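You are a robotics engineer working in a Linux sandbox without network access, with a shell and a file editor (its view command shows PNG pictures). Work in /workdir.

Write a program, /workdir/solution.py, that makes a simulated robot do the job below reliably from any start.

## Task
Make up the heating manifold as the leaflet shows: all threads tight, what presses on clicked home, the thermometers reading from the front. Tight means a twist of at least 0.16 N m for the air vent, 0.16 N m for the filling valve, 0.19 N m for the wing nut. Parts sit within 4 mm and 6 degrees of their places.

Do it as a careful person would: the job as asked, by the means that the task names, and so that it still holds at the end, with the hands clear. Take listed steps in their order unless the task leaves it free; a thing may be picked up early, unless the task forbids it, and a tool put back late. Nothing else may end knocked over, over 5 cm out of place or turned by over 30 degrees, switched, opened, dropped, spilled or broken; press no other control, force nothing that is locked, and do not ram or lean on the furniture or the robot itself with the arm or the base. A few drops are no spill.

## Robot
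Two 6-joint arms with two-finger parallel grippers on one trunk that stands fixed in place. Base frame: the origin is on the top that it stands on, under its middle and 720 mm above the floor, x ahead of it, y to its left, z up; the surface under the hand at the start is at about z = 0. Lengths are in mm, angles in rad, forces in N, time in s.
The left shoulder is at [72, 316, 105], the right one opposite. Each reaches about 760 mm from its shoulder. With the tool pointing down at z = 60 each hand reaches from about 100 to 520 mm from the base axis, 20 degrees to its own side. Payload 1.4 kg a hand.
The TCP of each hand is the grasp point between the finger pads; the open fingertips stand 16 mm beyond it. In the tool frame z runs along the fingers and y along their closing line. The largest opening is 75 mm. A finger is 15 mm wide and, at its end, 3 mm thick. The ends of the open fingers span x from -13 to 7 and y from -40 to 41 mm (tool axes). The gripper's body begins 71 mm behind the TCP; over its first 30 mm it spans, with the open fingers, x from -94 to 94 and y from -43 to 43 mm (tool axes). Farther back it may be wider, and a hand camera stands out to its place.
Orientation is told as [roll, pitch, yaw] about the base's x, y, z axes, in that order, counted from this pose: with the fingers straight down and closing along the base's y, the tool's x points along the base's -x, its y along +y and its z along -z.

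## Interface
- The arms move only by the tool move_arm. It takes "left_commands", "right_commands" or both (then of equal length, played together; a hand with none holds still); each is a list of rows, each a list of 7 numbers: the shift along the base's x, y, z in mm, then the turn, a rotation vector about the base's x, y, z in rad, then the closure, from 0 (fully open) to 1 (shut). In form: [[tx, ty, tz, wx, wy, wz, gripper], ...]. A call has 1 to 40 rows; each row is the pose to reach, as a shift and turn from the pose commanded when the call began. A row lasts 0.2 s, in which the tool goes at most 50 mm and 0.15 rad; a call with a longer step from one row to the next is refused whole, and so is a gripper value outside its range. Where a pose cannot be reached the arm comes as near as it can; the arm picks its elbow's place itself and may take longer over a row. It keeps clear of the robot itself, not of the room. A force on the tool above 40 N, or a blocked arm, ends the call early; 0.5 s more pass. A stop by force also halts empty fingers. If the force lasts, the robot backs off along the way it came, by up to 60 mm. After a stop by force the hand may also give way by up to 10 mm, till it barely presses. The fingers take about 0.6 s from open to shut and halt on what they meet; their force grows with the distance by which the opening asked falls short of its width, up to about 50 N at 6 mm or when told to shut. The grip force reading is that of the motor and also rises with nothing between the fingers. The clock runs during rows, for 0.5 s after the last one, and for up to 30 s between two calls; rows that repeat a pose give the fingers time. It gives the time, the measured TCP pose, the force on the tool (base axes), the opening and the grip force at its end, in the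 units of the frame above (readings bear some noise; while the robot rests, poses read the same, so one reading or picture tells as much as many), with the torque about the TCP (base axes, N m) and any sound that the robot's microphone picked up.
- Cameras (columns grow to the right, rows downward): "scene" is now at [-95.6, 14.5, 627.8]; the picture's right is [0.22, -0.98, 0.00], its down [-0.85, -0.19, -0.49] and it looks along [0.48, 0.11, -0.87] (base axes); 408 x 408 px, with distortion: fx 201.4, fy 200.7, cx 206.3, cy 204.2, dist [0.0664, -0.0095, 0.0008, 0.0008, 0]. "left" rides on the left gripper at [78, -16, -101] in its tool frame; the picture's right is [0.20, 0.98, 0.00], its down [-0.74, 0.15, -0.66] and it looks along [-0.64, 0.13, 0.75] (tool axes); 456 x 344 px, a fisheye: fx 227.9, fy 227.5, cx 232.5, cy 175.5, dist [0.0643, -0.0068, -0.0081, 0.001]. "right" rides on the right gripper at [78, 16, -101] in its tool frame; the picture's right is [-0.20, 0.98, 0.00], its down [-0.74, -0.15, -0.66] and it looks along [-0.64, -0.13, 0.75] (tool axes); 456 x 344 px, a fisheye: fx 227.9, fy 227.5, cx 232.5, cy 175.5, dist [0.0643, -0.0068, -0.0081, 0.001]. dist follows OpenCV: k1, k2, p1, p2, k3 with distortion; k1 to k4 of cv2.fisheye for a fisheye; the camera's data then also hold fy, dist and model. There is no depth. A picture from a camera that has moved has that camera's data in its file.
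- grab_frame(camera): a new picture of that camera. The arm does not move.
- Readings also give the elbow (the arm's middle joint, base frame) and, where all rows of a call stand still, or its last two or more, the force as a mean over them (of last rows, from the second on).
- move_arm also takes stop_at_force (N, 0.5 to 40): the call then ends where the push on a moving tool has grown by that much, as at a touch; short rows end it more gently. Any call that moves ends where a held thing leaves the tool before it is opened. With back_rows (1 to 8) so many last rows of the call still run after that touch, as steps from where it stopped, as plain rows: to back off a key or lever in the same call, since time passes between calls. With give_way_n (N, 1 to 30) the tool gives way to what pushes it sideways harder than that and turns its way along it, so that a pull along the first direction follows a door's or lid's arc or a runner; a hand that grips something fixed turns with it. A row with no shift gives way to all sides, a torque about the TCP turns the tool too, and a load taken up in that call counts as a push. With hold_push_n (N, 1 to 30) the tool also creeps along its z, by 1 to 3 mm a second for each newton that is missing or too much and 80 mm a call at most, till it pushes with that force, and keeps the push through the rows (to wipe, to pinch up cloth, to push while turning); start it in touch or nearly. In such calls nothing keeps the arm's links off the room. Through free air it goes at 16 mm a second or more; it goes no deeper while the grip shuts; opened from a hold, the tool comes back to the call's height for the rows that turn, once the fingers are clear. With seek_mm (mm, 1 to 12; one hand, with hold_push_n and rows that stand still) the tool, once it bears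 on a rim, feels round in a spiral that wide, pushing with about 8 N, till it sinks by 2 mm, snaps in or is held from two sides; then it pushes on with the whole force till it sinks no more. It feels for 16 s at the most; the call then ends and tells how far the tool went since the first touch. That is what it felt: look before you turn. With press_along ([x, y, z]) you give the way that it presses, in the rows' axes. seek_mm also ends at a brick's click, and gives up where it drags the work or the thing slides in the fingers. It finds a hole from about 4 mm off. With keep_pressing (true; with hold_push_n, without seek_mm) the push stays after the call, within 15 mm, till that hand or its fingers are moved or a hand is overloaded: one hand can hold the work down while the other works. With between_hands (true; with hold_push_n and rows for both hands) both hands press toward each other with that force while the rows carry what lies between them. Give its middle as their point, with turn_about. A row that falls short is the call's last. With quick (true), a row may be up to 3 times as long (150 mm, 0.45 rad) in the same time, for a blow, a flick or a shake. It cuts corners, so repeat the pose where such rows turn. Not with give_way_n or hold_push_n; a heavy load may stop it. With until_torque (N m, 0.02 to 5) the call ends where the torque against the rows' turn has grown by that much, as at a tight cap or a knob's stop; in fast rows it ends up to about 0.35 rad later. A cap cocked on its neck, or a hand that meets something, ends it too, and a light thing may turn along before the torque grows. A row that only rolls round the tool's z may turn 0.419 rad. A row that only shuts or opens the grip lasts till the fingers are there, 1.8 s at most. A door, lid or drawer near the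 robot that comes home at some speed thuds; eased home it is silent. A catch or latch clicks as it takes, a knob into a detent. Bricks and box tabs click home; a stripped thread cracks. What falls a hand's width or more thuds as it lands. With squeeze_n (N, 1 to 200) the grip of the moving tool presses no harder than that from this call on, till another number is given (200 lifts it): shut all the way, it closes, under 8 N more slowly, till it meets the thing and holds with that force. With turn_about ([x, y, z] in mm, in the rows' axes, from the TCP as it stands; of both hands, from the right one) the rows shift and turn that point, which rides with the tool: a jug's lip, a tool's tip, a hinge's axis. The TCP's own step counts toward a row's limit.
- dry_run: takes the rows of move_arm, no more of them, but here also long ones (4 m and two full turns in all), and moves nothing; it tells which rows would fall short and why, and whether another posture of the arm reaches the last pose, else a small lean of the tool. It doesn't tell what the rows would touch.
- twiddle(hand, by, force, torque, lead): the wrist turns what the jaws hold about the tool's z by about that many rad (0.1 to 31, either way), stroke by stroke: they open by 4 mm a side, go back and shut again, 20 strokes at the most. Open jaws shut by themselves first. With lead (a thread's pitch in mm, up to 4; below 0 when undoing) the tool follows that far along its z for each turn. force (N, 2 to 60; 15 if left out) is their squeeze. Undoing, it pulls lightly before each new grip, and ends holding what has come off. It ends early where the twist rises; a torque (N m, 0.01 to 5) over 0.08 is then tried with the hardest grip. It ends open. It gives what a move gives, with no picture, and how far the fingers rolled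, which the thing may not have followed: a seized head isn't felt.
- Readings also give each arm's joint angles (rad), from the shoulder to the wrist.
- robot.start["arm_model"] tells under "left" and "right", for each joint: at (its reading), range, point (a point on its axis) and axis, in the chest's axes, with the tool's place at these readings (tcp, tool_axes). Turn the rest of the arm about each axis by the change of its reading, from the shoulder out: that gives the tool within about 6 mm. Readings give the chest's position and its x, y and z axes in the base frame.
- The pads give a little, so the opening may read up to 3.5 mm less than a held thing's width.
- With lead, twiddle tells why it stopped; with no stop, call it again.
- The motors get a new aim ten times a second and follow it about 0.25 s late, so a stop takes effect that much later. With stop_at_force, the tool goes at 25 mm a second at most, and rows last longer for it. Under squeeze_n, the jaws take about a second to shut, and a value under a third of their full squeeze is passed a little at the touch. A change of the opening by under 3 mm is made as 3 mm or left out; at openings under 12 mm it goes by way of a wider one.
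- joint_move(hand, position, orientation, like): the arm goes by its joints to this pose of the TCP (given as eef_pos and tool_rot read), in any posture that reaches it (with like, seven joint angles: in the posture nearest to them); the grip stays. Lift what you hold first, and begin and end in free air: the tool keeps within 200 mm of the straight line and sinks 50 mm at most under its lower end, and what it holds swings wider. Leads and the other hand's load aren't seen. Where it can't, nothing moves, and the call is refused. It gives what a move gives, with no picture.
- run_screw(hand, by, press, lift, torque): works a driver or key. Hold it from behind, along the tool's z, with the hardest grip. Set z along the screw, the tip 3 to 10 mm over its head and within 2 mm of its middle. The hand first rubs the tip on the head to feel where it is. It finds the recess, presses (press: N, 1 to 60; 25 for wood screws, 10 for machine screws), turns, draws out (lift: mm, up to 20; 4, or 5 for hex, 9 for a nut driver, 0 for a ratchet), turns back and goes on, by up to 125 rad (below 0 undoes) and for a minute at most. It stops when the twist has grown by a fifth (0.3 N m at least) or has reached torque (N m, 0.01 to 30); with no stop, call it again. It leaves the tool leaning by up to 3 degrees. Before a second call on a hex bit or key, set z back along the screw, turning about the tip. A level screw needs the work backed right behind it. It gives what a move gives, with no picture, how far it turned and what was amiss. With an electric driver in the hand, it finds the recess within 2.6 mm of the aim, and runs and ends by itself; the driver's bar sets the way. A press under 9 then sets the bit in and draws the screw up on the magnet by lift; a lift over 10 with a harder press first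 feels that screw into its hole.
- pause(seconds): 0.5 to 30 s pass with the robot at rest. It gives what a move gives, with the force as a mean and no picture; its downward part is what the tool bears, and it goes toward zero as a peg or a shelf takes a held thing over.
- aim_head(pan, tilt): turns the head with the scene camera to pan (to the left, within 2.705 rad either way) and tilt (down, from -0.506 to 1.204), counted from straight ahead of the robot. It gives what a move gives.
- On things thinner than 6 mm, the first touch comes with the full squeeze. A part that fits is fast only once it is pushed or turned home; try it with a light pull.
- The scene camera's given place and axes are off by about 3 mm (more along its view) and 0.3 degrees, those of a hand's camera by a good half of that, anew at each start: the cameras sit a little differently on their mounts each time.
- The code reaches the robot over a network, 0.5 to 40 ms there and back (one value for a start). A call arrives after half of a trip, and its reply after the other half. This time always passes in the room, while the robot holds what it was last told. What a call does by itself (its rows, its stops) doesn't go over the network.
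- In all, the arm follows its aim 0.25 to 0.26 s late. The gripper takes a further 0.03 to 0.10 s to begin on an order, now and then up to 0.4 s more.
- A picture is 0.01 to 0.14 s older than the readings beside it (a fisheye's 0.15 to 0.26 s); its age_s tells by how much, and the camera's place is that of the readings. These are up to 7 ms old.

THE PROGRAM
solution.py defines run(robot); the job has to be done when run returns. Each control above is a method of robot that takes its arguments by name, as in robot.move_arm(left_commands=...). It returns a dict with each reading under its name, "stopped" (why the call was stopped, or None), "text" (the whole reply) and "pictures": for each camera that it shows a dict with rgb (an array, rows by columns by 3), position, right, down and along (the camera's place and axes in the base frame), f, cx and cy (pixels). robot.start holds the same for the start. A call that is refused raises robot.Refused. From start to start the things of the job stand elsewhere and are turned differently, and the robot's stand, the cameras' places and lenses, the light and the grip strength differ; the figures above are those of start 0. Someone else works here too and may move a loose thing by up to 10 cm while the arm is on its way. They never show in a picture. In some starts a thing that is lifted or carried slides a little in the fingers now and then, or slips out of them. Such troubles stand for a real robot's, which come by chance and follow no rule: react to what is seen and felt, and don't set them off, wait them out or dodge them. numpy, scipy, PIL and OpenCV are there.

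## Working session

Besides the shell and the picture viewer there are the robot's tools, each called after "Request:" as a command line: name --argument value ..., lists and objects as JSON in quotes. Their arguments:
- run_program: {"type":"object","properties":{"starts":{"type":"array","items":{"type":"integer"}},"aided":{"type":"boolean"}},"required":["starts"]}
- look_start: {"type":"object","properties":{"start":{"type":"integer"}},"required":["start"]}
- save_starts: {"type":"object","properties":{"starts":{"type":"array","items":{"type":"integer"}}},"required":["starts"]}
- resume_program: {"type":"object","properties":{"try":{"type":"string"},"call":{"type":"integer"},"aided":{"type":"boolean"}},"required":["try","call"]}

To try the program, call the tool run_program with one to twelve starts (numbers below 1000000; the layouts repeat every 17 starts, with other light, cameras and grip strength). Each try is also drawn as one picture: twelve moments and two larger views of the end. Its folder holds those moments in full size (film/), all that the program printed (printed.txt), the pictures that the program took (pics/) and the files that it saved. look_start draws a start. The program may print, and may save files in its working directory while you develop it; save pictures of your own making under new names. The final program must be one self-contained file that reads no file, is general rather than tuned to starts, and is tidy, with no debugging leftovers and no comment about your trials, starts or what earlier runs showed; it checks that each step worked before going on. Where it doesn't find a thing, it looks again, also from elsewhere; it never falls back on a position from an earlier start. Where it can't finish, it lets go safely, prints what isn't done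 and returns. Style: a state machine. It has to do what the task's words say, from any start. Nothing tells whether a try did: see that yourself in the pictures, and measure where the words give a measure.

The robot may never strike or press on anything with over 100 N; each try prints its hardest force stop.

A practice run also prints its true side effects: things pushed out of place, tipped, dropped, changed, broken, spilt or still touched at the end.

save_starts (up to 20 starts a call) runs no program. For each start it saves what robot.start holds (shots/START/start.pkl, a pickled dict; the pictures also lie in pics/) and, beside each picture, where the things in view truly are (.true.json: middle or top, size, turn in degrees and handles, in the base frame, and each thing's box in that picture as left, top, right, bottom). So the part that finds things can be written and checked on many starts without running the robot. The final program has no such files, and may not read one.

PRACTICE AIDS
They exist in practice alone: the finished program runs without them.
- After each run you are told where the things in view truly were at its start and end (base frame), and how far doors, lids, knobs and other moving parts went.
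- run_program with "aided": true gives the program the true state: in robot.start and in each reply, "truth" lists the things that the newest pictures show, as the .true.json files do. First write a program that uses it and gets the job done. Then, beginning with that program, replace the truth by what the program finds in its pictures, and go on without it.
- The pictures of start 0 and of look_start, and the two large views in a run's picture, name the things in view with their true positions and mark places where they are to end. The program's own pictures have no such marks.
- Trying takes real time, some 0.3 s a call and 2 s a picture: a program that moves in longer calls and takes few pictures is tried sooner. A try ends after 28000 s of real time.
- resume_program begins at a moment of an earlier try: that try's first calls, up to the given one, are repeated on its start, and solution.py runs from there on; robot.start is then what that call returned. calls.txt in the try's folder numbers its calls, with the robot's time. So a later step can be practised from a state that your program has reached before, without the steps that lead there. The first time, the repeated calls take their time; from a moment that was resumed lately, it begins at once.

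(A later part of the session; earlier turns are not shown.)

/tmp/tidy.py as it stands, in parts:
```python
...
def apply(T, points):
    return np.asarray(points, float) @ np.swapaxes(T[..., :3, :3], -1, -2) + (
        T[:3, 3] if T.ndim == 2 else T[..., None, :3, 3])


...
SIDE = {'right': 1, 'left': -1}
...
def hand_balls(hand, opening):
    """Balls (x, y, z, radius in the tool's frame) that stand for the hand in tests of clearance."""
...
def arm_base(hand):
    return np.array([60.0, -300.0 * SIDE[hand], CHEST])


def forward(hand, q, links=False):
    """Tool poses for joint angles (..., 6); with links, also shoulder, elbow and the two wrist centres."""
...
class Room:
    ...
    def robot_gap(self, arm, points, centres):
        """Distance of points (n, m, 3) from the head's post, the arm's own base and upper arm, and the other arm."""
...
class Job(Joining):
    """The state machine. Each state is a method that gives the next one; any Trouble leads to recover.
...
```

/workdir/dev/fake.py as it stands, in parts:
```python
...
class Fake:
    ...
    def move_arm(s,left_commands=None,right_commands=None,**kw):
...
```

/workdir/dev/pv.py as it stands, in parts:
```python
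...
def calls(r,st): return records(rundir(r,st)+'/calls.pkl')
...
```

```bash
cd /workdir/dev; cat logger.py | head -80; cat ../src/e_kin.py
```

```text
# ---- development logging
import pickle, time, io, base64, zlib, traceback
np.set_printoptions(precision=3, suppress=True, linewidth=200)
_LOG = open('log.txt', 'w'); _PICS = []; _T0 = time.time(); _ROB = {}
def _fmt(x):
    if isinstance(x, (list, tuple)) and len(x) and all(isinstance(v, (int, float)) for v in x): x = np.array(x, float)
    if isinstance(x, np.ndarray) and x.ndim == 1:
        if len(x) == 6 and np.abs(x[:3]).max() > 0.2: return '[%.1f %.1f %.1f|%.3f %.3f %.3f]' % tuple(x)
        return '[' + ' '.join('%.3g' % round(v, 3) for v in x) + ']'
    return '%.3g' % round(x, 3) if isinstance(x, float) else str(x)
def log(*a):
    _LOG.write('%4.0f %3d ' % (_ROB.get('t', 0), _ROB.get('n', 0)) + ' '.join(map(_fmt, a)) + '\n'); _LOG.flush()
class Spy:
    def __init__(s, r): s._r = r; s.start = r.start; s.Refused = r.Refused; s.f = open('calls.pkl', 'wb')
    def __getattr__(s, k):
        def call(**kw):
            o = getattr(s._r, k)(**kw); _ROB['n'] = _ROB.get('n', 0) + 1; _ROB['t'] = o.get('t', _ROB.get('t', 0))
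            if k == 'grab_frame': _ROB['pic'] = o['pictures'][kw['camera']]
            else:
                pickle.dump((_ROB['n'], k, kw, {a: b for a, b in o.items() if a != 'pictures'}), s.f); s.f.flush()
                odd = [l for l in o['text'].split('\n') if l and not l.startswith(('t:', 'left_', 'right_', 'chest', 'head pan', 'left joints allow', 'right joints allow', 'every row', 'stops so far'))]
                if odd: log('    !', k, ' / '.join(odd)[:400])
            return o
        return call
_look = Arm.look; _PF = open('pics.pkl', 'wb')
def look(self):
    p = _look(self); d = dict(_ROB['pic']); d['rgb'] = cv2.imencode('.jpg', d['rgb'][..., ::-1], [cv2.IMWRITE_JPEG_QUALITY, 97, cv2.IMWRITE_JPEG_SAMPLING_FACTOR, cv2.IMWRITE_JPEG_SAMPLING_FACTOR_444])[1]
    pickle.dump(dict(n=_ROB['n'], data=d, pose=p.pose, mount=self.mount, width=self.width, hand=self.hand, q=self.slackened(), held=self.held, load=self.load and self.load.kind.name, state=_ROB['dump']() if 'dump' in _ROB else None), _PF); _PF.flush()
    return p
Arm.look = look
def dump(b):
    r = b.room
    return dict(plate=r.plate and r.plate.pose, leaflet=r.leaflet and r.leaflet.pose, parts=[(p.kind.name, p.pose, p.merit, p.place and p.place.label, any(p is a.load for a in b.arms)) for p in r.parts],
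                arms=[(a.error, a.mount, a.sense, a.q) for a in b.arms], place=b.place and b.place.label)
def checkpoint(b):
    class P(pickle.Pickler):
        def persistent_id(s, o):
            if isinstance(o, type) and globals().get(o.__name__) is o: return ('g', o.__name__)
            if isinstance(o, Kind): return ('k', o.name)
            if isinstance(o, Spy): return ('r', 0)
            if isinstance(o, Planner): return ('p', 0)
            if isinstance(o, Shape):
                if o is LEAFLET: return ('g', 'LEAFLET')
                for k in KINDS.values():
                    if k.shape is o: return ('s', k.name)
            if isinstance(o, np.ndarray) and o.ndim == 3 and o.size > 1e5: return ('z', o.shape)
    f = io.BytesIO(); P(f).dump((b, _ROB['n'])); open('ck_%04d.bin' % _ROB['n'], 'wb').write(zlib.compress(f.getvalue())); log('checkpoint', _ROB['n'])
def restore(robot, blob):
    class U(pickle.Unpickler):
        def persistent_load(s, i):
            t, v = i
            return globals()[v] if t == 'g' else KINDS[v] if t == 'k' else KINDS[v].shape if t == 's' else robot if t == 'r' else np.broadcast_to(np.float32(0), v) if t == 'z' else None
    b, _ROB['n'] = U(io.BytesIO(zlib.decompress(base64.b64decode(blob)))).load(); b.planner = Planner(b.room); _ROB['dump'] = lambda: dump(b)
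    return b
CK = None
MOST_TIME = 7000
def SKIP(b): return ()
_choose, _survey = Job.choose, Job.survey
def survey(b):
    s = _survey(b); pickle.dump(dump(b), open('state.pkl', 'wb'))
    log('SURVEYED', ' '.join('%s(%d,%d)%.2f' % (p.kind.name.split()[-1][:5], *p.middle[:2], p.merit) for p in b.room.parts))
    skip = SKIP(b); log('SKIP', skip); b.ck = -1
    for p in b.places:
        if any(w in p.label for w in skip): p.tries = 1000
    return s
def choose(b):
    n = sum(p.done for p in b.places)
    if n != getattr(b, 'ck', -1): b.ck = n; b.built = None, None; checkpoint(b)
    return _choose(b)
Job.choose, Job.survey = choose, survey
def run(robot):
    b = restore(Spy(robot), CK) if CK else Job(Spy(robot)); _ROB['dump'] = lambda: dump(b); state = b.choose if CK else None
    for _ in range(6):
        try: b.run(state); break
        except Exception:
            log('EXCEPTION', traceback.format_exc()); b.trouble = None; b.in_a_row += 2; state = b.recover
            if b.place: b.place.tries += 7
    log('END', [p.label for p in b.places if not p.done and p.tries < 1000], 'setbacks', b.setbacks, 'cpu', time.process_time(), 'rss', __import__('resource').getrusage(0).ru_maxrss // 1024)


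# ----------------------------------------------------------------------------------------- kinematics

LOWEST = np.array([-2.583, -1.535, 0.30, -1.535, 0.035, -2.059])
HIGHEST = np.array([3.019, 2.059, 3.054, 1.535, 3.106, 2.059])
UPPER_ARM, FOREARM, CRANK = 264.0, math.hypot(245, 60), math.atan2(60, 245)
WRIST, TOOL, TOOL_OFFSET, CHEST = 74.0, 166.2, 44.0, 105.1


def arm_base(hand):
    return np.array([60.0, -300.0 * SIDE[hand], CHEST])


def forward(hand, q, links=False):
    """Tool poses for joint angles (..., 6); with links, also shoulder, elbow and the two wrist centres."""
    side, q = SIDE[hand], np.moveaxis(np.asarray(q, float), -1, 0)[..., None]
    radial = np.cos(q[0]) * EX + np.sin(side * q[0]) * EY
    across = np.cos(q[0]) * EY - np.sin(side * q[0]) * EX

    def leaning(angle):
        return np.sin(angle) * radial + np.cos(angle) * EZ

    pitch, swing, roll = q[1] + q[2] + q[3], side * (pi / 2 - q[4]), side * q[5]
    shoulder = arm_base(hand) + 20 * radial
    elbow = shoulder + UPPER_ARM * leaning(q[1])
    knuckle = elbow + FOREARM * leaning(q[1] + q[2] - CRANK)
    wrist = knuckle + WRIST * leaning(pitch)
    z, x = np.cos(swing) * leaning(pitch) + np.sin(swing) * across, leaning(pitch + pi / 2)
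    x = np.cos(roll) * x + np.sin(roll) * np.cross(z, x)
    T = np.zeros(z.shape[:-1] + (4, 4))
    T[..., :3, :] = np.stack([x, np.cross(z, x), z, wrist + TOOL * z + TOOL_OFFSET * x], -1)
    T[..., 3, 3] = 1
    return (T, np.stack([shoulder, elbow, knuckle, wrist], -2)) if links else T


def backward(hand, T):
    """Joint angles for tool poses (..., 4, 4); a pose out of reach gives an elbow angle beyond its range."""
    side, x, z = SIDE[hand], T[..., :3, 0], T[..., :3, 2]
    w = T[..., :3, 3] - TOOL * z - TOOL_OFFSET * x - arm_base(hand)
    turn = np.arctan2(w[..., 1], w[..., 0])
    c, s = np.cos(turn), np.sin(turn)
    swing = np.arcsin(np.clip(c * z[..., 1] - s * z[..., 0], -1, 1))
    pitch = np.arctan2(c * z[..., 0] + s * z[..., 1], z[..., 2]) % (2 * pi)
    u, v = np.hypot(w[..., 0], w[..., 1]) - 20 - WRIST * np.sin(pitch), w[..., 2] - WRIST * np.cos(pitch)
    bend = np.arccos(np.clip((u * u + v * v - UPPER_ARM ** 2 - FOREARM ** 2) / (2 * UPPER_ARM * FOREARM), -1, 1))
    lift = np.arctan2(u, v) - np.arctan2(FOREARM * np.sin(bend), UPPER_ARM + FOREARM * np.cos(bend))
    x0 = np.stack([np.cos(pitch) * c, np.cos(pitch) * s, -np.sin(pitch)], -1)
    roll = np.arctan2((x * np.cross(z, x0)).sum(-1), (x * x0).sum(-1))
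    return np.stack([side * turn, lift, bend + CRANK, pitch - lift - bend - CRANK, pi / 2 - side * swing, side * roll], -1)


def leeway(q):
    """How far the nearest joint is from the end of its range."""
    return np.minimum(q - LOWEST, HIGHEST - q).min(-1)


def refined(hand, q, T, spread):
    """The joint angles that best suit two rounded readings: the angles q, good to this spread, and the tool pose T."""
    scale = np.repeat([0.05, 0.0004], 3)
    J = jacobian(hand, q) / scale[:, None]
    return q + np.linalg.solve(J.T @ J + np.eye(6) / spread ** 2, J.T @ (difference(T, forward(hand, q)) / scale))


def jacobian(hand, q):
    """Shift of the TCP and turn of the tool for a unit step of each joint."""
    T = forward(hand, q + np.vstack([np.zeros(6), np.eye(6) * 1e-5]))
    return np.array([difference(step, T[0]) for step in T[1:]]).T / 1e-5
```

```bash
cd /workdir; grep -h "! move_arm.*short\|! move_arm.*out of reach" runs/0{18,19,20}_start*/log.txt | sed 's/.*row [0-9]*: //; s/; short.*//' | sort | uniq -c; grep -c "! move_arm.*short" runs/0{18,19,20}_start*/log.txt | grep -v ":0"; echo; grep -c "! dry_run" runs/020_start*/log.txt; grep -h "! dry_run" runs/020_start*/log.txt | sed 's/.*row [0-9]*: //; s/; short.*//' | sort | uniq -c; cd dev; cat > t103.py <<'EOF'
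from pv import *
import glob,re
s0=pickle.load(open('/workdir/shots/0/start.pkl','rb'));b=Job(type('R',(),dict(start=s0,Refused=KeyError)))
for d in sorted(glob.glob('/workdir/runs/0[12][0-9]_start*')):
    r,st=map(int,re.findall(r'\d+',d))
    if r<17: continue
    try: C=calls(r,st)
    except Exception: continue
    last=None
    for n,k,kw,o in C:
        if k=='move_arm' and "robot's body" in o['text']:
            hand=[h for h in SIDE if h+'_commands' in kw][0];arm=next(a for a in b.arms if a.hand==hand)
            q=np.delete(o[hand+'_joint angles'],2)
            if last is not None and np.abs(q-last).max()<0.1: continue
            last=q
            T,c=forward(hand,q[None],True);balls=hand_balls(hand,round(o[hand+'_width']));pts=apply(T,balls[:,:3]);g=(b.room.robot_gap(arm,pts,c)-balls[:,3])[0]
            print(r,st,n,hand,q.round(2),'tcp',T[0,:3,3].round(),'gap %.1f'%g.min(),balls[g.argmin()].round(),'wrist',(c[0,2:]-arm_base(hand)).round().tolist(),'other',np.delete(o[('left' if hand=='right' else 'right')+'_joint angles'],2).round(1))
EOF
python3 t103.py
```

```text
     25 the arm would meet the robot's body
runs/018_start28/log.txt:1
runs/020_start56/log.txt:1
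runs/020_start60/log.txt:21
runs/020_start62/log.txt:1
runs/020_start64/log.txt:1

runs/020_start52/log.txt:0
runs/020_start53/log.txt:0
runs/020_start54/log.txt:28
runs/020_start56/log.txt:0
runs/020_start57/log.txt:0
runs/020_start60/log.txt:17
runs/020_start61/log.txt:0
runs/020_start62/log.txt:329
runs/020_start63/log.txt:0
runs/020_start64/log.txt:7
runs/020_start65/log.txt:7
runs/020_start66/log.txt:7
    395 the arm would meet the robot's body
17 2 308 right [ 1.09 -0.26  2.46  1.04  1.75 -0.47] tcp [ 160. -216.   35.] gap 5.3 [  86.   17. -110.   19.] wrist [[87.0, 165.0, 158.0], [83.0, 157.0, 84.0]] other [-1.  -0.2  1.3  1.1  1.6  0. ]
18 28 1634 left [1.39 0.56 1.49 0.5  1.62 0.61] tcp [ 138. -205.   51.] gap 27.7 [-35. -49. -44.   0.] wrist [[74.0, -398.0, 166.0], [82.0, -439.0, 105.0]] other [-1.  -0.2  1.3  1.1  1.6  0. ]
20 56 2013 right [ 1.47  0.88  0.94  1.25  1.82 -1.65] tcp [191. 185.  47.] gap 16.2 [-85. -49. -68.   0.] wrist [[46.0, 474.0, 165.0], [47.0, 479.0, 91.0]] other [-1.  -0.2  1.2  1.1  1.5 -0. ]
20 60 1202 right [ 1.77 -0.25  2.52  1.08  2.21 -1.26] tcp [ 164. -146.   74.] gap 43.2 [-53.  44. -68.   0.] wrist [[-36.0, 177.0, 145.0], [-33.0, 162.0, 72.0]] other [-1.  -0.2  1.2  1.1  1.6 -0. ]
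20 60 2366 left [ 1.52 -0.25  2.46  0.76  2.44  1.52] tcp [171.  85.  49.] gap 8.7 [  86.  -17. -110.   19.] wrist [[10.0, -187.0, 156.0], [11.0, -199.0, 83.0]] other [-1.  -0.2  1.2  1.1  1.6  0. ]
20 62 1670 left [1.39 0.56 1.48 0.51 1.65 0.62] tcp [ 138. -206.   52.] gap 26.3 [-35. -49. -44.   0.] wrist [[72.0, -400.0, 167.0], [79.0, -440.0, 106.0]] other [-1.  -0.2  1.2  1.1  1.6  0. ]
20 64 161 right [ 1.92  0.01  2.53  0.9   2.26 -1.01] tcp [ 141. -127.   38.] gap 29.6 [-91. -26. -81.  18.] wrist [[-71.0, 198.0, 96.0], [-64.0, 178.0, 25.0]] other [-1.  -0.2  1.2  1.1  1.6  0. ]
```

```bash
cd /workdir; awk '$2>=1623 && $2<=1990' runs/020_start62/log.txt | grep -v "STATE\|hold \|manifold\|base sup\|SEEN\|press " | awk '/dry_run/{c++; if (c>2) next} !/dry_run/{c=0} {print}' | cut -c1-260 | head -120
```

```text
2466 1623    seated actuator sup 0.916 n 125 off [0.2 0.2 1.3|0.029 -0.002 0.003]
2466 1623 DONE actuator 1
2466 1623 checkpoint 1623
2466 1623 PLAN actuator 2 [268 -635 16.9] merit 0.977 right cost 6.626853 final False tilt 0.658
2482 1627    remeasure actuator q 0.961 first 0.961 hidden False n 97.2 moved [-0.9 1.0 0.8|0.003 -0.001 -0.003]
2484 1629    remeasure actuator q 0.898 first 0.898 hidden False n 115 moved [0.7 0.7 -0.3|-0.004 0.001 0.002]
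2489 1632   grip actuator above -1.42 off [0.8 -1.9 -1.2|0.012 0.001 0.008] width 38.6 of 40 loose False F 0.08
2507 1642   set down actuator miss [1.0 -2.5 0.0|-0.007 -0.009 -0.005] above -0.657 F -0.15 lean 0
2511 1645    remeasure actuator q 0 first 0 hidden False n 11.1 moved [-4.0 3.9 0.2|0.000 -0.001 0.037]
2511 1645 PLAN actuator 2 [329 -546 24.5] merit 0.977 right cost 0.088371776 final True tilt 0.131
2517 1649    remeasure actuator q 0.943 first 0 hidden False n 81.1 moved [23.7 11.9 18.0|0.027 1.589 -0.039]
2517 1649 TROUBLE the actuator lies otherwise than thought
2517 1649 PLAN actuator 2 [136 -219 20.3] merit 0.92 right cost 7.4554467 final False tilt 0.588
2517 1650     ! dry_run right hand would fall short: row 20 (row 20: the arm would meet the robot's body; short by 33.0 mm and 0.0 rad; no clear posture reaches the last pose from here)
2517 1651     ! dry_run right hand would fall short: row 21 (row 21: the arm would meet the robot's body; short by 32.0 mm and 0.0 rad; no clear posture reaches the last pose from here)
2517 1656 TROUBLE the right arm has no clear way
2517 1656 PLAN actuator 2 [136 -219 20.3] merit 0.92 left cost 9.327954 final False tilt 0.828
2554 1659     ! dry_run left hand would fall short: row 21 (row 21: the arm would meet the robot's body; short by 13.0 mm and 0.017 rad; no clear posture reaches the last pose from here; it does with the tool turned by [-0.157, 0.105, -0.175] rad about the bas
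2554 1660     ! dry_run left hand would fall short: row 22 (row 22: the arm would meet the robot's body; short by 11.0 mm and 0.017 rad; no clear posture reaches the last pose from here; it does with the tool turned by [-0.157, 0.105, -0.175] rad about the bas
2554 1665 TROUBLE the left arm has no clear way
2554 1665 PLAN actuator 2 [136 -219 20.3] merit 0.92 left cost 10.207692 final False tilt 0.588
2578 1669    remeasure actuator q 0.955 first 0.955 hidden False n 157 moved [2.6 0.3 1.2|-0.004 -0.004 0.012]
2580 1670     ! move_arm left hand out of reach, approached as far as the arm can: row 6 (row 6: the arm would meet the robot's body; short by 10.0 mm and 0.017 rad)
2580 1670 TROUBLE the left arm was stopped (it fell short)
2584 1673 PLAN actuator 2 [138 -219 21.3] merit 0.955 left cost 9.906415 final False tilt 0.593
2584 1674     ! dry_run left hand would fall short: row 2 (row 2: the arm would meet the robot's body; short by 21.0 mm and 0.035 rad; no clear posture reaches the last pose from here)
2584 1675     ! dry_run left hand would fall short: row 3 (row 3: the arm would meet the robot's body; short by 20.0 mm and 0.035 rad; no clear posture reaches the last pose from here)
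2584 1680 TROUBLE the left arm has no clear way
2584 1680 PLAN actuator 2 [377 -535 17.6] merit 0.977 right cost 10.667229 final False tilt 0.018
2630 1686    remeasure actuator q 0.937 first 0.937 hidden False n 109 moved [0.2 -0.0 0.2|0.000 0.006 -0.009]
2634 1688    remeasure actuator q 0.926 first 0.926 hidden False n 120 moved [-0.1 -1.2 -0.4|0.000 0.005 -0.005]
2638 1691   grip actuator above -0.391 off [-0.8 0.5 -0.4|-0.007 0.016 0.007] width 38.2 of 40 loose False F -0.45
2650 1699   set down actuator miss [-1.1 -1.2 0.0|-0.005 0.006 -0.013] above 0.702 F -0.05 lean 1.58
2654 1702    remeasure actuator q 0.995 first 0.995 hidden False n 109 moved [-0.7 -2.3 -1.5|0.006 -0.010 0.003]
2654 1702 PLAN actuator 2 [331 -550 18.4] merit 0.995 right cost 6.41223 final False tilt 0.676
2670 1706    remeasure actuator q 0.925 first 0.925 hidden False n 95.5 moved [-2.3 -0.7 -0.1|-0.002 0.004 -0.004]
2672 1708    remeasure actuator q 0.856 first 0.856 hidden False n 108 moved [-0.3 -0.0 -1.0|-0.000 0.000 -0.003]
2677 1711   grip actuator above 0.007 off [-1.5 0.5 -1.2|-0.006 -0.001 -0.004] width 38.8 of 40 loose False F 0.35
2691 1719   set down actuator miss [2.0 0.8 0.0|-0.007 -0.020 -0.003] above 1.22 F 1.72 lean 0
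2694 1722    remeasure actuator q 0.65 first 0.65 hidden False n 117 moved [-1.5 -0.1 -1.4|0.006 -0.006 0.090]
2694 1722 PLAN actuator 2 [326 -501 23.1] merit 0.995 right cost 0.08000967 final True tilt 0.132
2704 1726    remeasure actuator q 0.935 first 0.935 hidden False n 147 moved [1.4 0.1 -0.4|-0.005 -0.001 -0.007]
2707 1728    remeasure actuator q 0.908 first 0.908 hidden False n 175 moved [-0.3 0.4 -0.1|0.003 0.004 0.053]
2712 1731   grip actuator above -0.082 off [0.5 1.3 -0.1|0.005 0.006 -0.009] width 38.4 of 40 loose False F 0.02
2736 1745   steered [0.2 -0.5 0.0|-0.002 0.001 0.039] from [0.1 -1.0 0.0|-0.007 -0.003 0.050] spot [-0 -0] drift [-0 0]
2740 1747   lowered [-0.5 1.0 10.3|-0.003 0.003 -0.035] F 8.85
2742 1749      scrub 0 at [-0.648 -0.598 -0.009] short 0 drag 1.2 F 6.03
2744 1750      scrub 1 at [-2.26 -2.25 0.048] short 0.588 drag 1.2 F 5
2746 1751      scrub 2 at [0.898 -1.47 -0.179] short 1.94 drag 1.3 F 6.4
2747 1752      scrub 3 at [-2.64 -0.121 -0.024] short 0.696 drag 1.63 F 6.5
2749 1753      scrub 4 at [0.908 -2.1 -0.04] short -0.008 drag 1.75 F 5
2750 1754      scrub 5 at [-1.04 1.16 -0.253] short 0.873 drag 1.75 F 6.9
2752 1755      scrub 6 at [-1.07 -3.69 0.297] short -0.617 drag 1.9 F 4.5
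2754 1756      scrub 7 at [-0.348 0.684 -0.029] short 2.31 drag 1.79 F 6.1
2756 1757      scrub 8 at [-3.61 -1.15 -0.038] short -0.141 drag 2.18 F 5.4
2758 1758      scrub 9 at [1.17 -1.36 -0.187] short 1.1 drag 2.16 F 4.3
2759 1759      scrub 10 at [-1.91 1.34 -0.28] short 0.897 drag 2.35 F 6.3
2765 1762   lowered [1.4 -1.9 10.8|-0.020 0.020 -0.047] F 9.57
2774 1769   steered [0.1 -0.4 0.0|0.015 -0.024 0.065] from [-1.6 -0.9 0.0|0.014 -0.021 0.042] spot [-0 -0] drift [0.71 -0.636]
2778 1771   lowered [-1.4 -1.2 3.1|-0.029 0.040 -0.067] F 3.93
2785 1777     ! move_arm heard: snap
2792 1782    seated actuator sup 0.85 n 105 off [0.4 -0.0 1.2|0.022 -0.005 0.001]
2792 1782 DONE actuator 2
2792 1782 checkpoint 1782
2792 1782 PLAN actuator 3 [138 -219 21.3] merit 0.955 right cost 7.457413 final False tilt 0.593
2792 1783     ! dry_run right hand would fall short: row 10 (row 10: the arm would meet the robot's body; short by 30.0 mm and 0.0 rad; no clear posture reaches the last pose from here)
2792 1784     ! dry_run right hand would fall short: row 11 (row 11: the arm would meet the robot's body; short by 31.0 mm and 0.0 rad; no clear posture reaches the last pose from here)
2792 1789 TROUBLE the right arm has no clear way
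2792 1789 PLAN actuator 3 [138 -219 21.3] merit 0.955 left cost 8.991018 final False tilt 0.833
2811 1792     ! dry_run left hand would fall short: row 21 (row 21: the arm would meet the robot's body; short by 28.0 mm and 0.052 rad; no clear posture reaches the last pose from here)
2811 1793     ! dry_run left hand would fall short: row 22 (row 22: the arm would meet the robot's body; short by 28.0 mm and 0.052 rad; no clear posture reaches the last pose from here)
2811 1798 TROUBLE the left arm has no clear way
2811 1798 PLAN actuator 3 [138 -219 21.3] merit 0.955 left cost 9.896462 final False tilt 0.593
2811 1799     ! dry_run left hand would fall short: row 21 (row 21: the arm would meet the robot's body; short by 24.0 mm and 0.035 rad; no clear posture reaches the last pose from here)
2811 1800     ! dry_run left hand would fall short: row 22 (row 22: the arm would meet the robot's body; short by 22.0 mm and 0.035 rad; no clear posture reaches the last pose from here)
2811 1805 TROUBLE the left arm has no clear way
2811 1805 PLAN actuator 3 [138 -219 21.3] merit 0.955 right cost 10.954283 final False tilt 0.48
2811 1806     ! dry_run right hand would fall short: row 13 (row 13: the arm would meet the robot's body; short by 8.0 mm and 0.0 rad; no clear posture reaches the last pose from here; it does with the tool turned by [-0.192, 0.14, -0.105] rad about the base a
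2811 1807     ! dry_run right hand would fall short: row 14 (row 14: the arm would meet the robot's body; short by 7.0 mm and 0.0 rad; no clear posture reaches the last pose from here; it does with the tool turned by [-0.192, 0.14, -0.105] rad about the base a
2811 1812 TROUBLE the right arm has no clear way
2811 1812 PLAN actuator 3 [713 -426 16.4] merit 0.868 right cost 24.43539 final False tilt 0.841
2856 1816    remeasure clamp q 0.328 first 0.328 hidden False n 33.3 moved [-2.0 -2.8 -0.1|0.001 -0.001 -0.002]
2856 1816    remeasure actuator q 0.421 first 0.421 hidden False n 73.3 moved [-0.7 -6.0 1.8|-0.005 0.003 -0.019]
2859 1818    remeasure actuator q 0.285 first 0.285 hidden False n 66.2 moved [-1.7 2.3 0.1|-0.006 0.003 0.015]
2864 1821   grip actuator above 0.711 off [0.2 -0.8 0.9|-0.005 0.002 0.004] width 56.8 of 60 loose True F -0.16
2875 1829   set down actuator miss [-0.3 -1.9 0.0|-0.001 -0.009 -0.001] above 1.32 F -0.46 lean 1.58
2879 1832    remeasure actuator q 0.637 first 0.637 hidden False n 88.8 moved [-1.1 4.5 -2.9|0.001 0.001 0.010]
2879 1832 PLAN actuator 3 [453 -468 17.4] merit 0.868 right cost 8.49518 final False tilt 0.662
2902 1836    remeasure actuator q 0.897 first 0.897 hidden False n 158 moved [-2.7 -2.2 1.3|-0.002 -0.001 -0.019]
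2904 1838    remeasure actuator q 0.787 first 0.787 hidden False n 162 moved [-0.5 -1.3 0.1|-0.002 -0.001 -0.005]
2909 1841   grip actuator above -0.54 off [-0.8 0.2 -0.0|0.007 -0.008 0.020] width 38.2 of 40 loose False F 0.07
2923 1850   set down actuator miss [-0.6 -2.8 0.0|0.008 -0.006 -0.011] above 2.47 F 1.18 lean 0.131
2927 1853    remeasure actuator q 0.874 first 0.874 hidden False n 123 moved [-1.3 -2.4 -0.9|0.000 0.006 0.002]
2927 1853 PLAN actuator 3 [454 -475 23.6] merit 0.897 right cost 0.077003814 final True tilt 0.125
2946 1857    remeasure actuator q 0.87 first 0.87 hidden False n 153 moved [-0.4 -3.0 -0.4|0.002 -0.013 0.013]
2949 1859    remeasure actuator q 0.919 first 0.919 hidden False n 178 moved [-0.7 -1.2 -0.8|0.002 0.004 0.028]
2954 1862   grip actuator above 0.299 off [-0.5 0.3 0.4|-0.007 -0.009 -0.007] width 38.2 of 40 loose False F -0.18
2972 1872   steered [0.0 0.3 0.0|-0.010 0.010 0.098] from [0.2 -2.3 0.0|-0.012 0.010 0.089] spot [-0 -0] drift [-0 0]
2976 1874   lowered [-1.1 -0.6 2.2|-0.004 0.011 -0.097] F 4.61
2985 1881     ! move_arm heard: snap
2992 1886    seated actuator sup 0.914 n 112 off [0.1 -0.2 0.8|0.010 0.003 -0.003]
2992 1886 DONE actuator 3
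2992 1886 checkpoint 1886
2992 1886 PLAN actuator 4 [138 -219 21.3] merit 0.955 right cost 7.457413 final False tilt 0.593
2992 1887     ! dry_run right hand would fall short: row 10 (row 10: the arm would meet the robot's body; short by 30.0 mm and 0.0 rad; no clear posture reaches the last pose from here)
2992 1888     ! dry_run right hand would fall short: row 11 (row 11: the arm would meet the robot's body; short by 31.0 mm and 0.0 rad; no clear posture reaches the last pose from here)
2992 1893 TROUBLE the right arm has no clear way
2992 1893 PLAN actuator 4 [138 -219 21.3] merit 0.955 left cost 8.991018 final False tilt 0.833
3002 1896     ! dry_run left hand would fall short: row 21 (row 21: the arm would meet the robot's body; short by 28.0 mm and 0.052 rad; no clear posture reaches the last pose from here)
3002 1897     ! dry_run left hand would fall short: row 22 (row 22: the arm would meet the robot's body; short by 28.0 mm and 0.052 rad; no clear posture reaches the last pose from here)
3002 1902 TROUBLE the left arm has no clear way
3002 1902 PLAN actuator 4 [138 -219 21.3] merit 0.955 left cost 9.896462 final False tilt 0.593
3002 1903     ! dry_run left hand would fall short: row 21 (row 21: the arm would meet the robot's body; short by 24.0 mm and 0.035 rad; no clear posture reaches the last pose from here)
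3002 1904     ! dry_run left hand would fall short: row 22 (row 22: the arm would meet the robot's body; short by 22.0 mm and 0.035 rad; no clear posture reaches the last pose from here)
3002 1909 TROUBLE the left arm has no clear way
3002 1909 PLAN actuator 4 [138 -219 21.3] merit 0.955 right cost 10.954283 final False tilt 0.48
3002 1910     ! dry_run right hand would fall short: row 13 (row 13: the arm would meet the robot's body; short by 8.0 mm and 0.0 rad; no clear posture reaches the last pose from here; it does with the tool turned by [-0.192, 0.14, -0.105] rad about the base a
3002 1911     ! dry_run right hand would fall short: row 14 (row 14: the arm would meet the robot's body; short by 7.0 mm and 0.0 rad; no clear posture reaches the last pose from here; it does with the tool turned by [-0.192, 0.14, -0.105] rad about the base a
3002 1916 TROUBLE the right arm has no clear way
3002 1916 NO PLAN actuator 4 [array([ 138.434, -218.77 ,   21.305])]
```

```bash
cd /workdir; cat src/k_join.py
```

```text
# -------------------------------------------------------------------------------------- joining parts

STROKE = np.array([spin(EZ, -0.1 * k) for k in range(45)])
STRAINED, TIGHT = 0.36, 0.6
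SPOTS = np.array(list(itertools.product(np.arange(-4, 4.1, 0.4), repeat=2)))


def upright(T):
    return shift(*T[:3, 3]) @ spin(EZ, heading(T[:3, 0]))


class Joining(Handling):
    """Fitting parts to the manifold."""

    def __init__(self, robot):
        super().__init__(robot)
        self.built = None, None

    def manifold(self):
        """The shape of the plate with all that sits on it."""
        plate, mounted = self.room.plate, self.room.mounted()
        key = [part.pose.tobytes() for part in mounted]
        if key != self.built[0]:
            self.built = key, Shape([solid for body in [plate] + mounted
                                     for solid in moved(body.shape.solids, inverse(plate.pose) @ body.pose)], 4)
        return self.built[1]

    def shift_manifold(self, T):
        """Takes note that the plate lies at T."""
        step = shift(z=-T[2, 3]) @ upright(T) @ inverse(self.room.plate.pose)
        log('   SHIFT', difference(step @ self.room.plate.pose, self.room.plate.pose))
        for body in [self.room.plate] + self.room.mounted():
            body.pose = step @ body.pose

    def find_manifold(self):
        """Looks with the head's camera whether the plate has been moved."""
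        for arm in self.arms:
            self.park(arm)
        covered = any(part.kind.name == 'blue bar' for part in self.room.mounted())
        key = (-BAR_X, 140, BAR_Z + BLOCK_TOP) if covered else (-BAR_X, 60, PLATE_TOP)
        found = self.find_fixture(self.head_sweep(0.0, []), self.manifold(), key, BLUE, [15, 15, 2, 0.005, 0.005, 0.1],
                                  (5, 3, 2, 1.5), 0.55)
        if found is not None and length(difference(found.pose, self.room.plate.pose) / np.repeat([8, 0.04], 3)) > 1:
            self.shift_manifold(found.pose)

    def sight_place(self, picture, place):
        """Where the picture shows this place, in the frame of the arm's readings; None if it can't be made out."""
        room, arm = self.room, picture.arm
        hand = picture.hand + ([] if arm.load is None else [(arm.load.shape, inverse(arm.mount) @ arm.held)])
        others = hand + in_camera(picture, [body for body in room.bodies(room.plate) if body.place is None])
        T = inverse(picture.pose) @ room.plate.pose
        starts = [T] + [T @ shift(*step) for step in np.vstack([np.eye(3), -np.eye(3)]) * 7]
        prior = information([5] * 3 + [0.015] * 3, lever=-T[:3, 3])
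        fit = fit_widely(picture, self.manifold(), starts, prior, others, WIDE_SPANS, T, 0.7)
        off = difference(picture.pose @ fit.pose, room.plate.pose)
        log('   manifold sup', fit.support, 'n', fit.count, 'off', off)
        if fit.support < 0.45 or fit.count < 60:
            return None
        if fit.support > 0.6 and fit.count > 150 and (length(off[:2]) > 6 or abs(off[5]) > 0.025):
            self.shift_manifold(picture.pose @ fit.pose)
        if place.base is None:
            return picture.pose @ fit.pose @ place.local
        bar = place.base.part
        T = fit.pose @ inverse(room.plate.pose) @ bar.pose
        around = hand + [(body.shape, T @ inverse(bar.pose) @ body.pose) for body in room.bodies(bar)]
        prior = information([1.5, 1.5, 0.4, 0.002, 0.01, 0.006], T[:3, :3])
        fit = fit_edges(picture, bar.shape, T, prior, around, spans=(4, 2.5, 2))
        log('   base sup', fit.support, 'n', fit.count, 'off', difference(inverse(T) @ fit.pose, np.eye(4)))
        return picture.pose @ (fit.pose if fit.support > 0.5 else T) @ place.local

    def sight_seat(self, arm, place, doubting=False):
        """Takes a picture and measures the load and its seat in it."""
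        picture = arm.look()
        self.measure_hold(arm, picture, doubting)
        seen = self.sight_place(picture, place)
        if seen is None and place.seen is None:
            raise Unseen('the manifold cannot be made out')
        place.seen = place.seen if seen is None else seen @ place.turn
        place.sight = unit((place.seen - picture.pose)[:3, 3] * (1, 1, 0))
        log('   SEEN', difference(arm.tool() @ arm.held, place.seen), 'h', self.above(arm, place), 'view', heading(place.sight))

    @staticmethod
    def offset(arm, place):
        return (arm.tool() @ arm.held - place.seen)[:3, 3]

    def above(self, arm, place):
        """How far the load is above its seat, if it is right over it; what is seen too far off is also seen too low."""
        return self.offset(arm, place) @ (EZ + 0.75 * place.sight)

    def lodged(self, arm, place):
        """Whether the load was last seen to have entered its seat, rather than resting on the rim."""
        kind, offset = place.kind, self.offset(arm, place)
        return (length(offset[:2]) < (5.5 if kind.weight > 1 else 9) and self.above(arm, place) < kind.lodged
                and offset[2] < kind.lodged + 2.7)

    def put_on(self, arm, place):
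        """Brings the load over its seat and lowers it on; where it lands on the rim, it is rubbed in or aimed anew.

        Spots are counted along and across the line of sight. hope tells for each how likely the way in is there, and
        drift how far from its aim the load lands. The rim's height tells how far the camera misjudges its distance.
        """
        kind, place.seen, place.turned = place.kind, None, 0.0
        place.turn = kind.turns[self.carry(arm, place.pose(self.room.plate) @ kind.turns, True, kind.entry + 22)]
        slack = np.array([0.5, 0.5, 2, 0.025, 0.025, 0.5 if len(kind.turns) > 2 else 0.012 if kind.dial else 0.008])
        hope, drift = (1 + (SPOTS ** 2).sum(1) / 6) ** -3, np.array([-kind.beyond, 0.0])

        def axes():
            return np.array([place.sight, np.cross(EZ, place.sight)])

        def over_rim():
            aside = (SPOTS[np.argmax(hope)] - drift) @ axes()
            return shift(*aside[:2], kind.entry - 1) @ place.seen @ inverse(arm.held)

        def enters():
            foot = arm.held[:3, 3]
            if kind.entry < 10.5 or arm.lower(place.seen[2, 3] + kind.entry - 9, foot) < 4:
                arm.lower(place.seen[2, 3] - 2, foot)
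            log('  lowered', difference(arm.tool() @ arm.held, place.seen), 'F', arm.push)
            self.sight_seat(arm, place)
            return self.lodged(arm, place) or kind.joint == 'press' and arm.snapped()

        self.sight_seat(arm, place)
        arm.approach(over_rim(), arm.held[:3, 3], slack, 9)
        for attempt in range(16 if kind.joint == 'screw' else 6):
            for look in range(3):
                self.sight_seat(arm, place, attempt % 3 == 2 and look == 0)
                start = arm.correction(over_rim(), arm.held[:3, 3], slack)[1]
                miss = arm.steer(over_rim(), arm.held[:3, 3], slack)
                log('  steered', miss, 'from', start, 'spot', SPOTS[np.argmax(hope)], 'drift', drift)
                if length(miss[:2]) < 1.2 and length(start[:2]) < 4:
                    break
            arm.heard = ''
            if enters():
                return
            offset = self.offset(arm, place)
            rim = offset[2] - kind.entry
            landing = axes() @ offset + (0.75 * rim * (abs(rim) < 4 and len(kind.rests) > 1), 0)
            drift = np.clip(drift + np.clip(landing - SPOTS[np.argmax(hope)], -2.5, 2.5) * max(0.35, 0.7 - 0.15 * attempt), -4, 4)
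            hope = hope * (1 - 0.6 * np.exp(-((SPOTS - landing) ** 2).sum(1) / 1.1))
            if length(landing) < 5 and kind.joint != 'screw':
                turn = 0.015 * (len(kind.turns) < 3 and not kind.dial)
                arm.scrub(arm.held[:3, 3], 2.0 + 0.3 * attempt, turn, heading(-landing @ axes()))
                if enters():
                    return
            arm.rise(max(kind.entry + 9 - self.offset(arm, place)[2], 6))
            arm.anchor()
        raise Trouble(f'the {kind.name} does not go onto its place')

    def press_home(self, arm, place):
        """Presses the load till it snaps. If it does not, it is to be put on anew, and then pressed a little harder."""
        if not arm.snapped():
            arm.bear_down(arm.held[:3, 3], min(27 + place.tries, 35))
            self.sight_seat(arm, place)
        if not arm.snapped():
            place.part.place = place.part = None
            place.tries += 1
            raise Trouble(f'the {place.kind.name} does not snap home')

    def strokes(self, arm, T, grips):
        """For a part at T and each grasp: the postures of a clockwise stroke, and how many of them can be reached."""
        q = arm.joints((T @ STROKE)[None] @ grips[:, None])
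        smooth = np.abs(np.diff(q, axis=1, prepend=q[:, :1])).max(2) < 0.4
        return q, np.cumprod((leeway(q) > 0.06) & (q[..., 2] > 0.5) & smooth, 1).sum(1)

    def clear_part(self, arm, part, q, opening):
        """How many of these postures, from the first on, leave the hand clear of all but the part."""
        return int(np.cumprod(self.room.clearance(arm, q, opening, part) > 1.5).sum())

    def stroke(self, arm, T, push, pace):
        """Turns the load, which stands at T, clockwise as far as the wrist goes, pace at a time, or till it is tight.

        Gives the angle, and whether it has come tight.
        """
        grip = inverse(T) @ arm.tool()
        (q,), (count,) = self.strokes(arm, T, grip[None])
        limit, point = 0.1 * (self.clear_part(arm, arm.load, q[:count], arm.width) - 1), apply(inverse(grip), 10 * EZ)
        angle, strained = 0.0, 0
        rec = []  # dev
        while angle < limit and strained < 4 and not (strained > 1 and arm.twist > TIGHT):
            end = min(limit, angle + (0.04 if strained else pace))
            tools = np.array([T @ spin(EZ, -a) @ grip for a in np.linspace(angle, end, math.ceil((end - angle) / 0.11) + 1)])
            q = arm.joints(tools)
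            ways = np.tanh(np.diff(q, axis=0) / (0.04 * (end - angle) / (len(q) - 1)))
            arm.send([arm.aim_for(p, way) + arm.lead(p, -push * EZ, point) for p, way in zip(q[1:], ways)], rest=1)
            angle, lag = end, difference(arm.tool(), tools[-1])[5]
            strained = strained + 1 if arm.twist > STRAINED or lag > 0.06 else 0
            rec.append('%d/%d' % (lag * 1000, arm.twist * 100))  # dev
        log('   stroke', angle, 'of', limit, 'lag/M', ' '.join(rec), 'w', arm.width, arm.heard)
        tight = strained > 3 or strained > 1 and arm.twist > TIGHT
        arm.send([arm.aim_for(arm.q, 0)], rest=2)
        return angle, tight

    def turning_grasps(self, arm, part, T):
        """The grasps in which the arm can turn a part that stands at T, each with a merit, the best first."""
        kind, found = part.kind, []
        usable = np.nonzero(~kind.loose & (kind.grasps[:, 2, 2] < -0.85))[0]
        q, count = self.strokes(arm, T, kind.grasps[usable])
        flaw = (30 * (1 + kind.grasps[usable, 2, 2]) + 14 * (kind.widths[usable] < kind.widths[0])
                + 8 * np.ptp(q[:, :25, :3], axis=1).sum(1))
        for k in np.argsort(flaw - np.minimum(count, 38) + 100 * (count < 5))[:16]:
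            clear = self.clear_part(arm, part, q[k, :count[k]], kind.widths[usable[k]])
            if clear > 4:
                found.append((min(clear, 38) - flaw[k], usable[k]))
        return sorted(found, reverse=True)

    def turning_move(self, part):
        """The best way for either arm to take hold of a part that stands on its thread, or None."""
        kind, moves = part.kind, []
        for arm in self.arms:
            for merit, number in self.turning_grasps(arm, part, part.pose):
                tool, width = part.pose @ kind.grasps[number], kind.widths[number]
                cost, _, opening = self.planner.best_tool(arm, [tool], [0], part, width, [22, 14], True)
                if cost < np.inf:
                    cost += failure_cost(part, arm, tool[None])[0] - merit / 4
                    moves.append(Move(arm, part, number, opening, None, cost))
        return min(moves, key=lambda move: move.cost, default=None)

    def way_back(self, arm, T, opening):
        """A good grasp of the load, which stands at T, and the path on which the open hand turns back to it.

        Gives None if there is none, or if the other arm would do far better.
        """
        part, old = arm.load, inverse(T) @ arm.tool()
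        part.pose, grasps = T, self.turning_grasps(arm, part, T)
        move = self.turning_move(part) if grasps and grasps[0][0] < 14 and part.place.threaded else None
        if move is not None and move.arm is not arm and -4 * move.cost > grasps[0][0] + 12:
            return None
        for (merit, number), full in itertools.product(grasps, (0, 2 * pi)):
            grip = part.kind.grasps[number]
            back = (heading(grip[:3, 1]) - heading(old[:3, 1])) % (2 * pi) - full
            rest = difference(spin(EZ, -back) @ grip, old)
            path = arm.near_joints(np.array([shift(z=min(8, 60 * t)) @ T @ spin(EZ, t * back) @ nudged(old, t * rest)
                                             for t in np.linspace(0, 1, 14)[1:]]))
            steady = leeway(path).min() > 0 and np.abs(np.diff(np.r_[[arm.q], path], axis=0)).max() < 0.6
            if (merit > grasps[0][0] - 10 and steady and abs(path[-1] - arm.joints(T @ grip)).max() < 0.15
                    and self.clear_part(arm, part, np.r_[path, [arm.joints(T @ grip)]], opening) > len(path)):
                return number, path
        return None

    def wind_back(self, arm, T):
        """Lets go of the load, which stands at T, turns the hand back and takes hold again; says whether it could."""
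        part, kind = arm.load, arm.load.kind
        opening = min(kind.size[:2].max() + 24, OPEN)
        way = self.way_back(arm, T, opening)
        if way is None:
            log('   NO WAY BACK', kind.name)
            return False
        number, path = way
        arm.load, tool = None, T @ kind.grasps[number]
        arm.grip(opening)
        arm.follow(path)
        arm.anchor()
        arm.steer(tool, PAD, GRASP_SLACK, 4)
        arm.lower(apply(tool, PAD)[2], PAD)
        arm.grip(0)
        log('   regrip tilt %.2f' % math.acos(-tool[2, 2]), difference(arm.tool(), tool), 'w', arm.width)
        if abs(arm.width - kind.widths[number] + 1) > 5:
            raise Trouble(f'the fingers did not close on the {kind.name} as they should')
        arm.load, arm.held = part, inverse(arm.tool()) @ T
        return True

    def screw_home(self, arm, place):
        """Turns the load, stroke by stroke, till it is tight or has to be taken anew; says whether it is tight."""
        def standing():
            T = upright(arm.tool() @ arm.held)
            return shift(*(place.seen - T)[:2, 3]) @ T

        first, tight = place.turned, False
        for _ in range(30):
            pace = 0.7 if self.above(arm, place) > 4 and place.threaded else 0.3 if place.kind.round else 0.2
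            was_tight, (angle, tight) = tight, self.stroke(arm, standing(), 6 if place.turned < 6 else 2, pace)
            self.sight_seat(arm, place)
            if not (place.threaded or self.lodged(arm, place)):
                place.part.place = place.part = None
                raise Trouble(f'the {place.kind.name} sits on the rim')
            place.turned += angle
            log('   turned', place.turned, 'above', self.above(arm, place), 'tight', tight)
            if tight and self.above(arm, place) < 3 + 2 * (was_tight and place.turned > 12):
                return True
            if place.turned > 70 or not self.wind_back(arm, standing()):
                break
        place.tries -= 0.9 * (first + 0.8 < place.turned < 50)
        return False

    def measure_seated(self, part, picture):
        """How a part that was left on the manifold lies, relative to its place; None if it isn't made out there."""
        room, place = self.room, part.place
        seen = self.sight_place(picture, place)
        seen = inverse(picture.pose) @ (place.seen if seen is None else seen @ place.turn)
        to_camera = seen @ inverse(place.pose(room.plate) @ place.turn)
        others = picture.hand + [(body.shape, to_camera @ body.pose) for body in room.bodies(part)]
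        starts = [to_camera @ shift(z=z) @ part.pose for z in (0, 4, place.kind.entry)]
        fit = max((fit_widely(picture, part.shape, [T @ turn for T in starts], information([3, 3, 3, 0.05, 0.05, 0.05]), others,
                              (8, 5, 3, 2, 2), favour=1.6) for turn in part.kind.mix_ups), key=lambda fit: fit.count)
        T = inverse(picture.pose @ seen) @ dial_upright(part, picture, picture.pose @ fit.pose)
        log('   seated', part.kind.name, 'sup', fit.support, 'n', fit.count, 'off', difference(place.turn @ T, place.turn))
        expected = length((fit.pose - starts[0])[:3, 3]) < 7
        return T if fit.support > (0.4 if expected else 0.6) and fit.count > 10 else None
```

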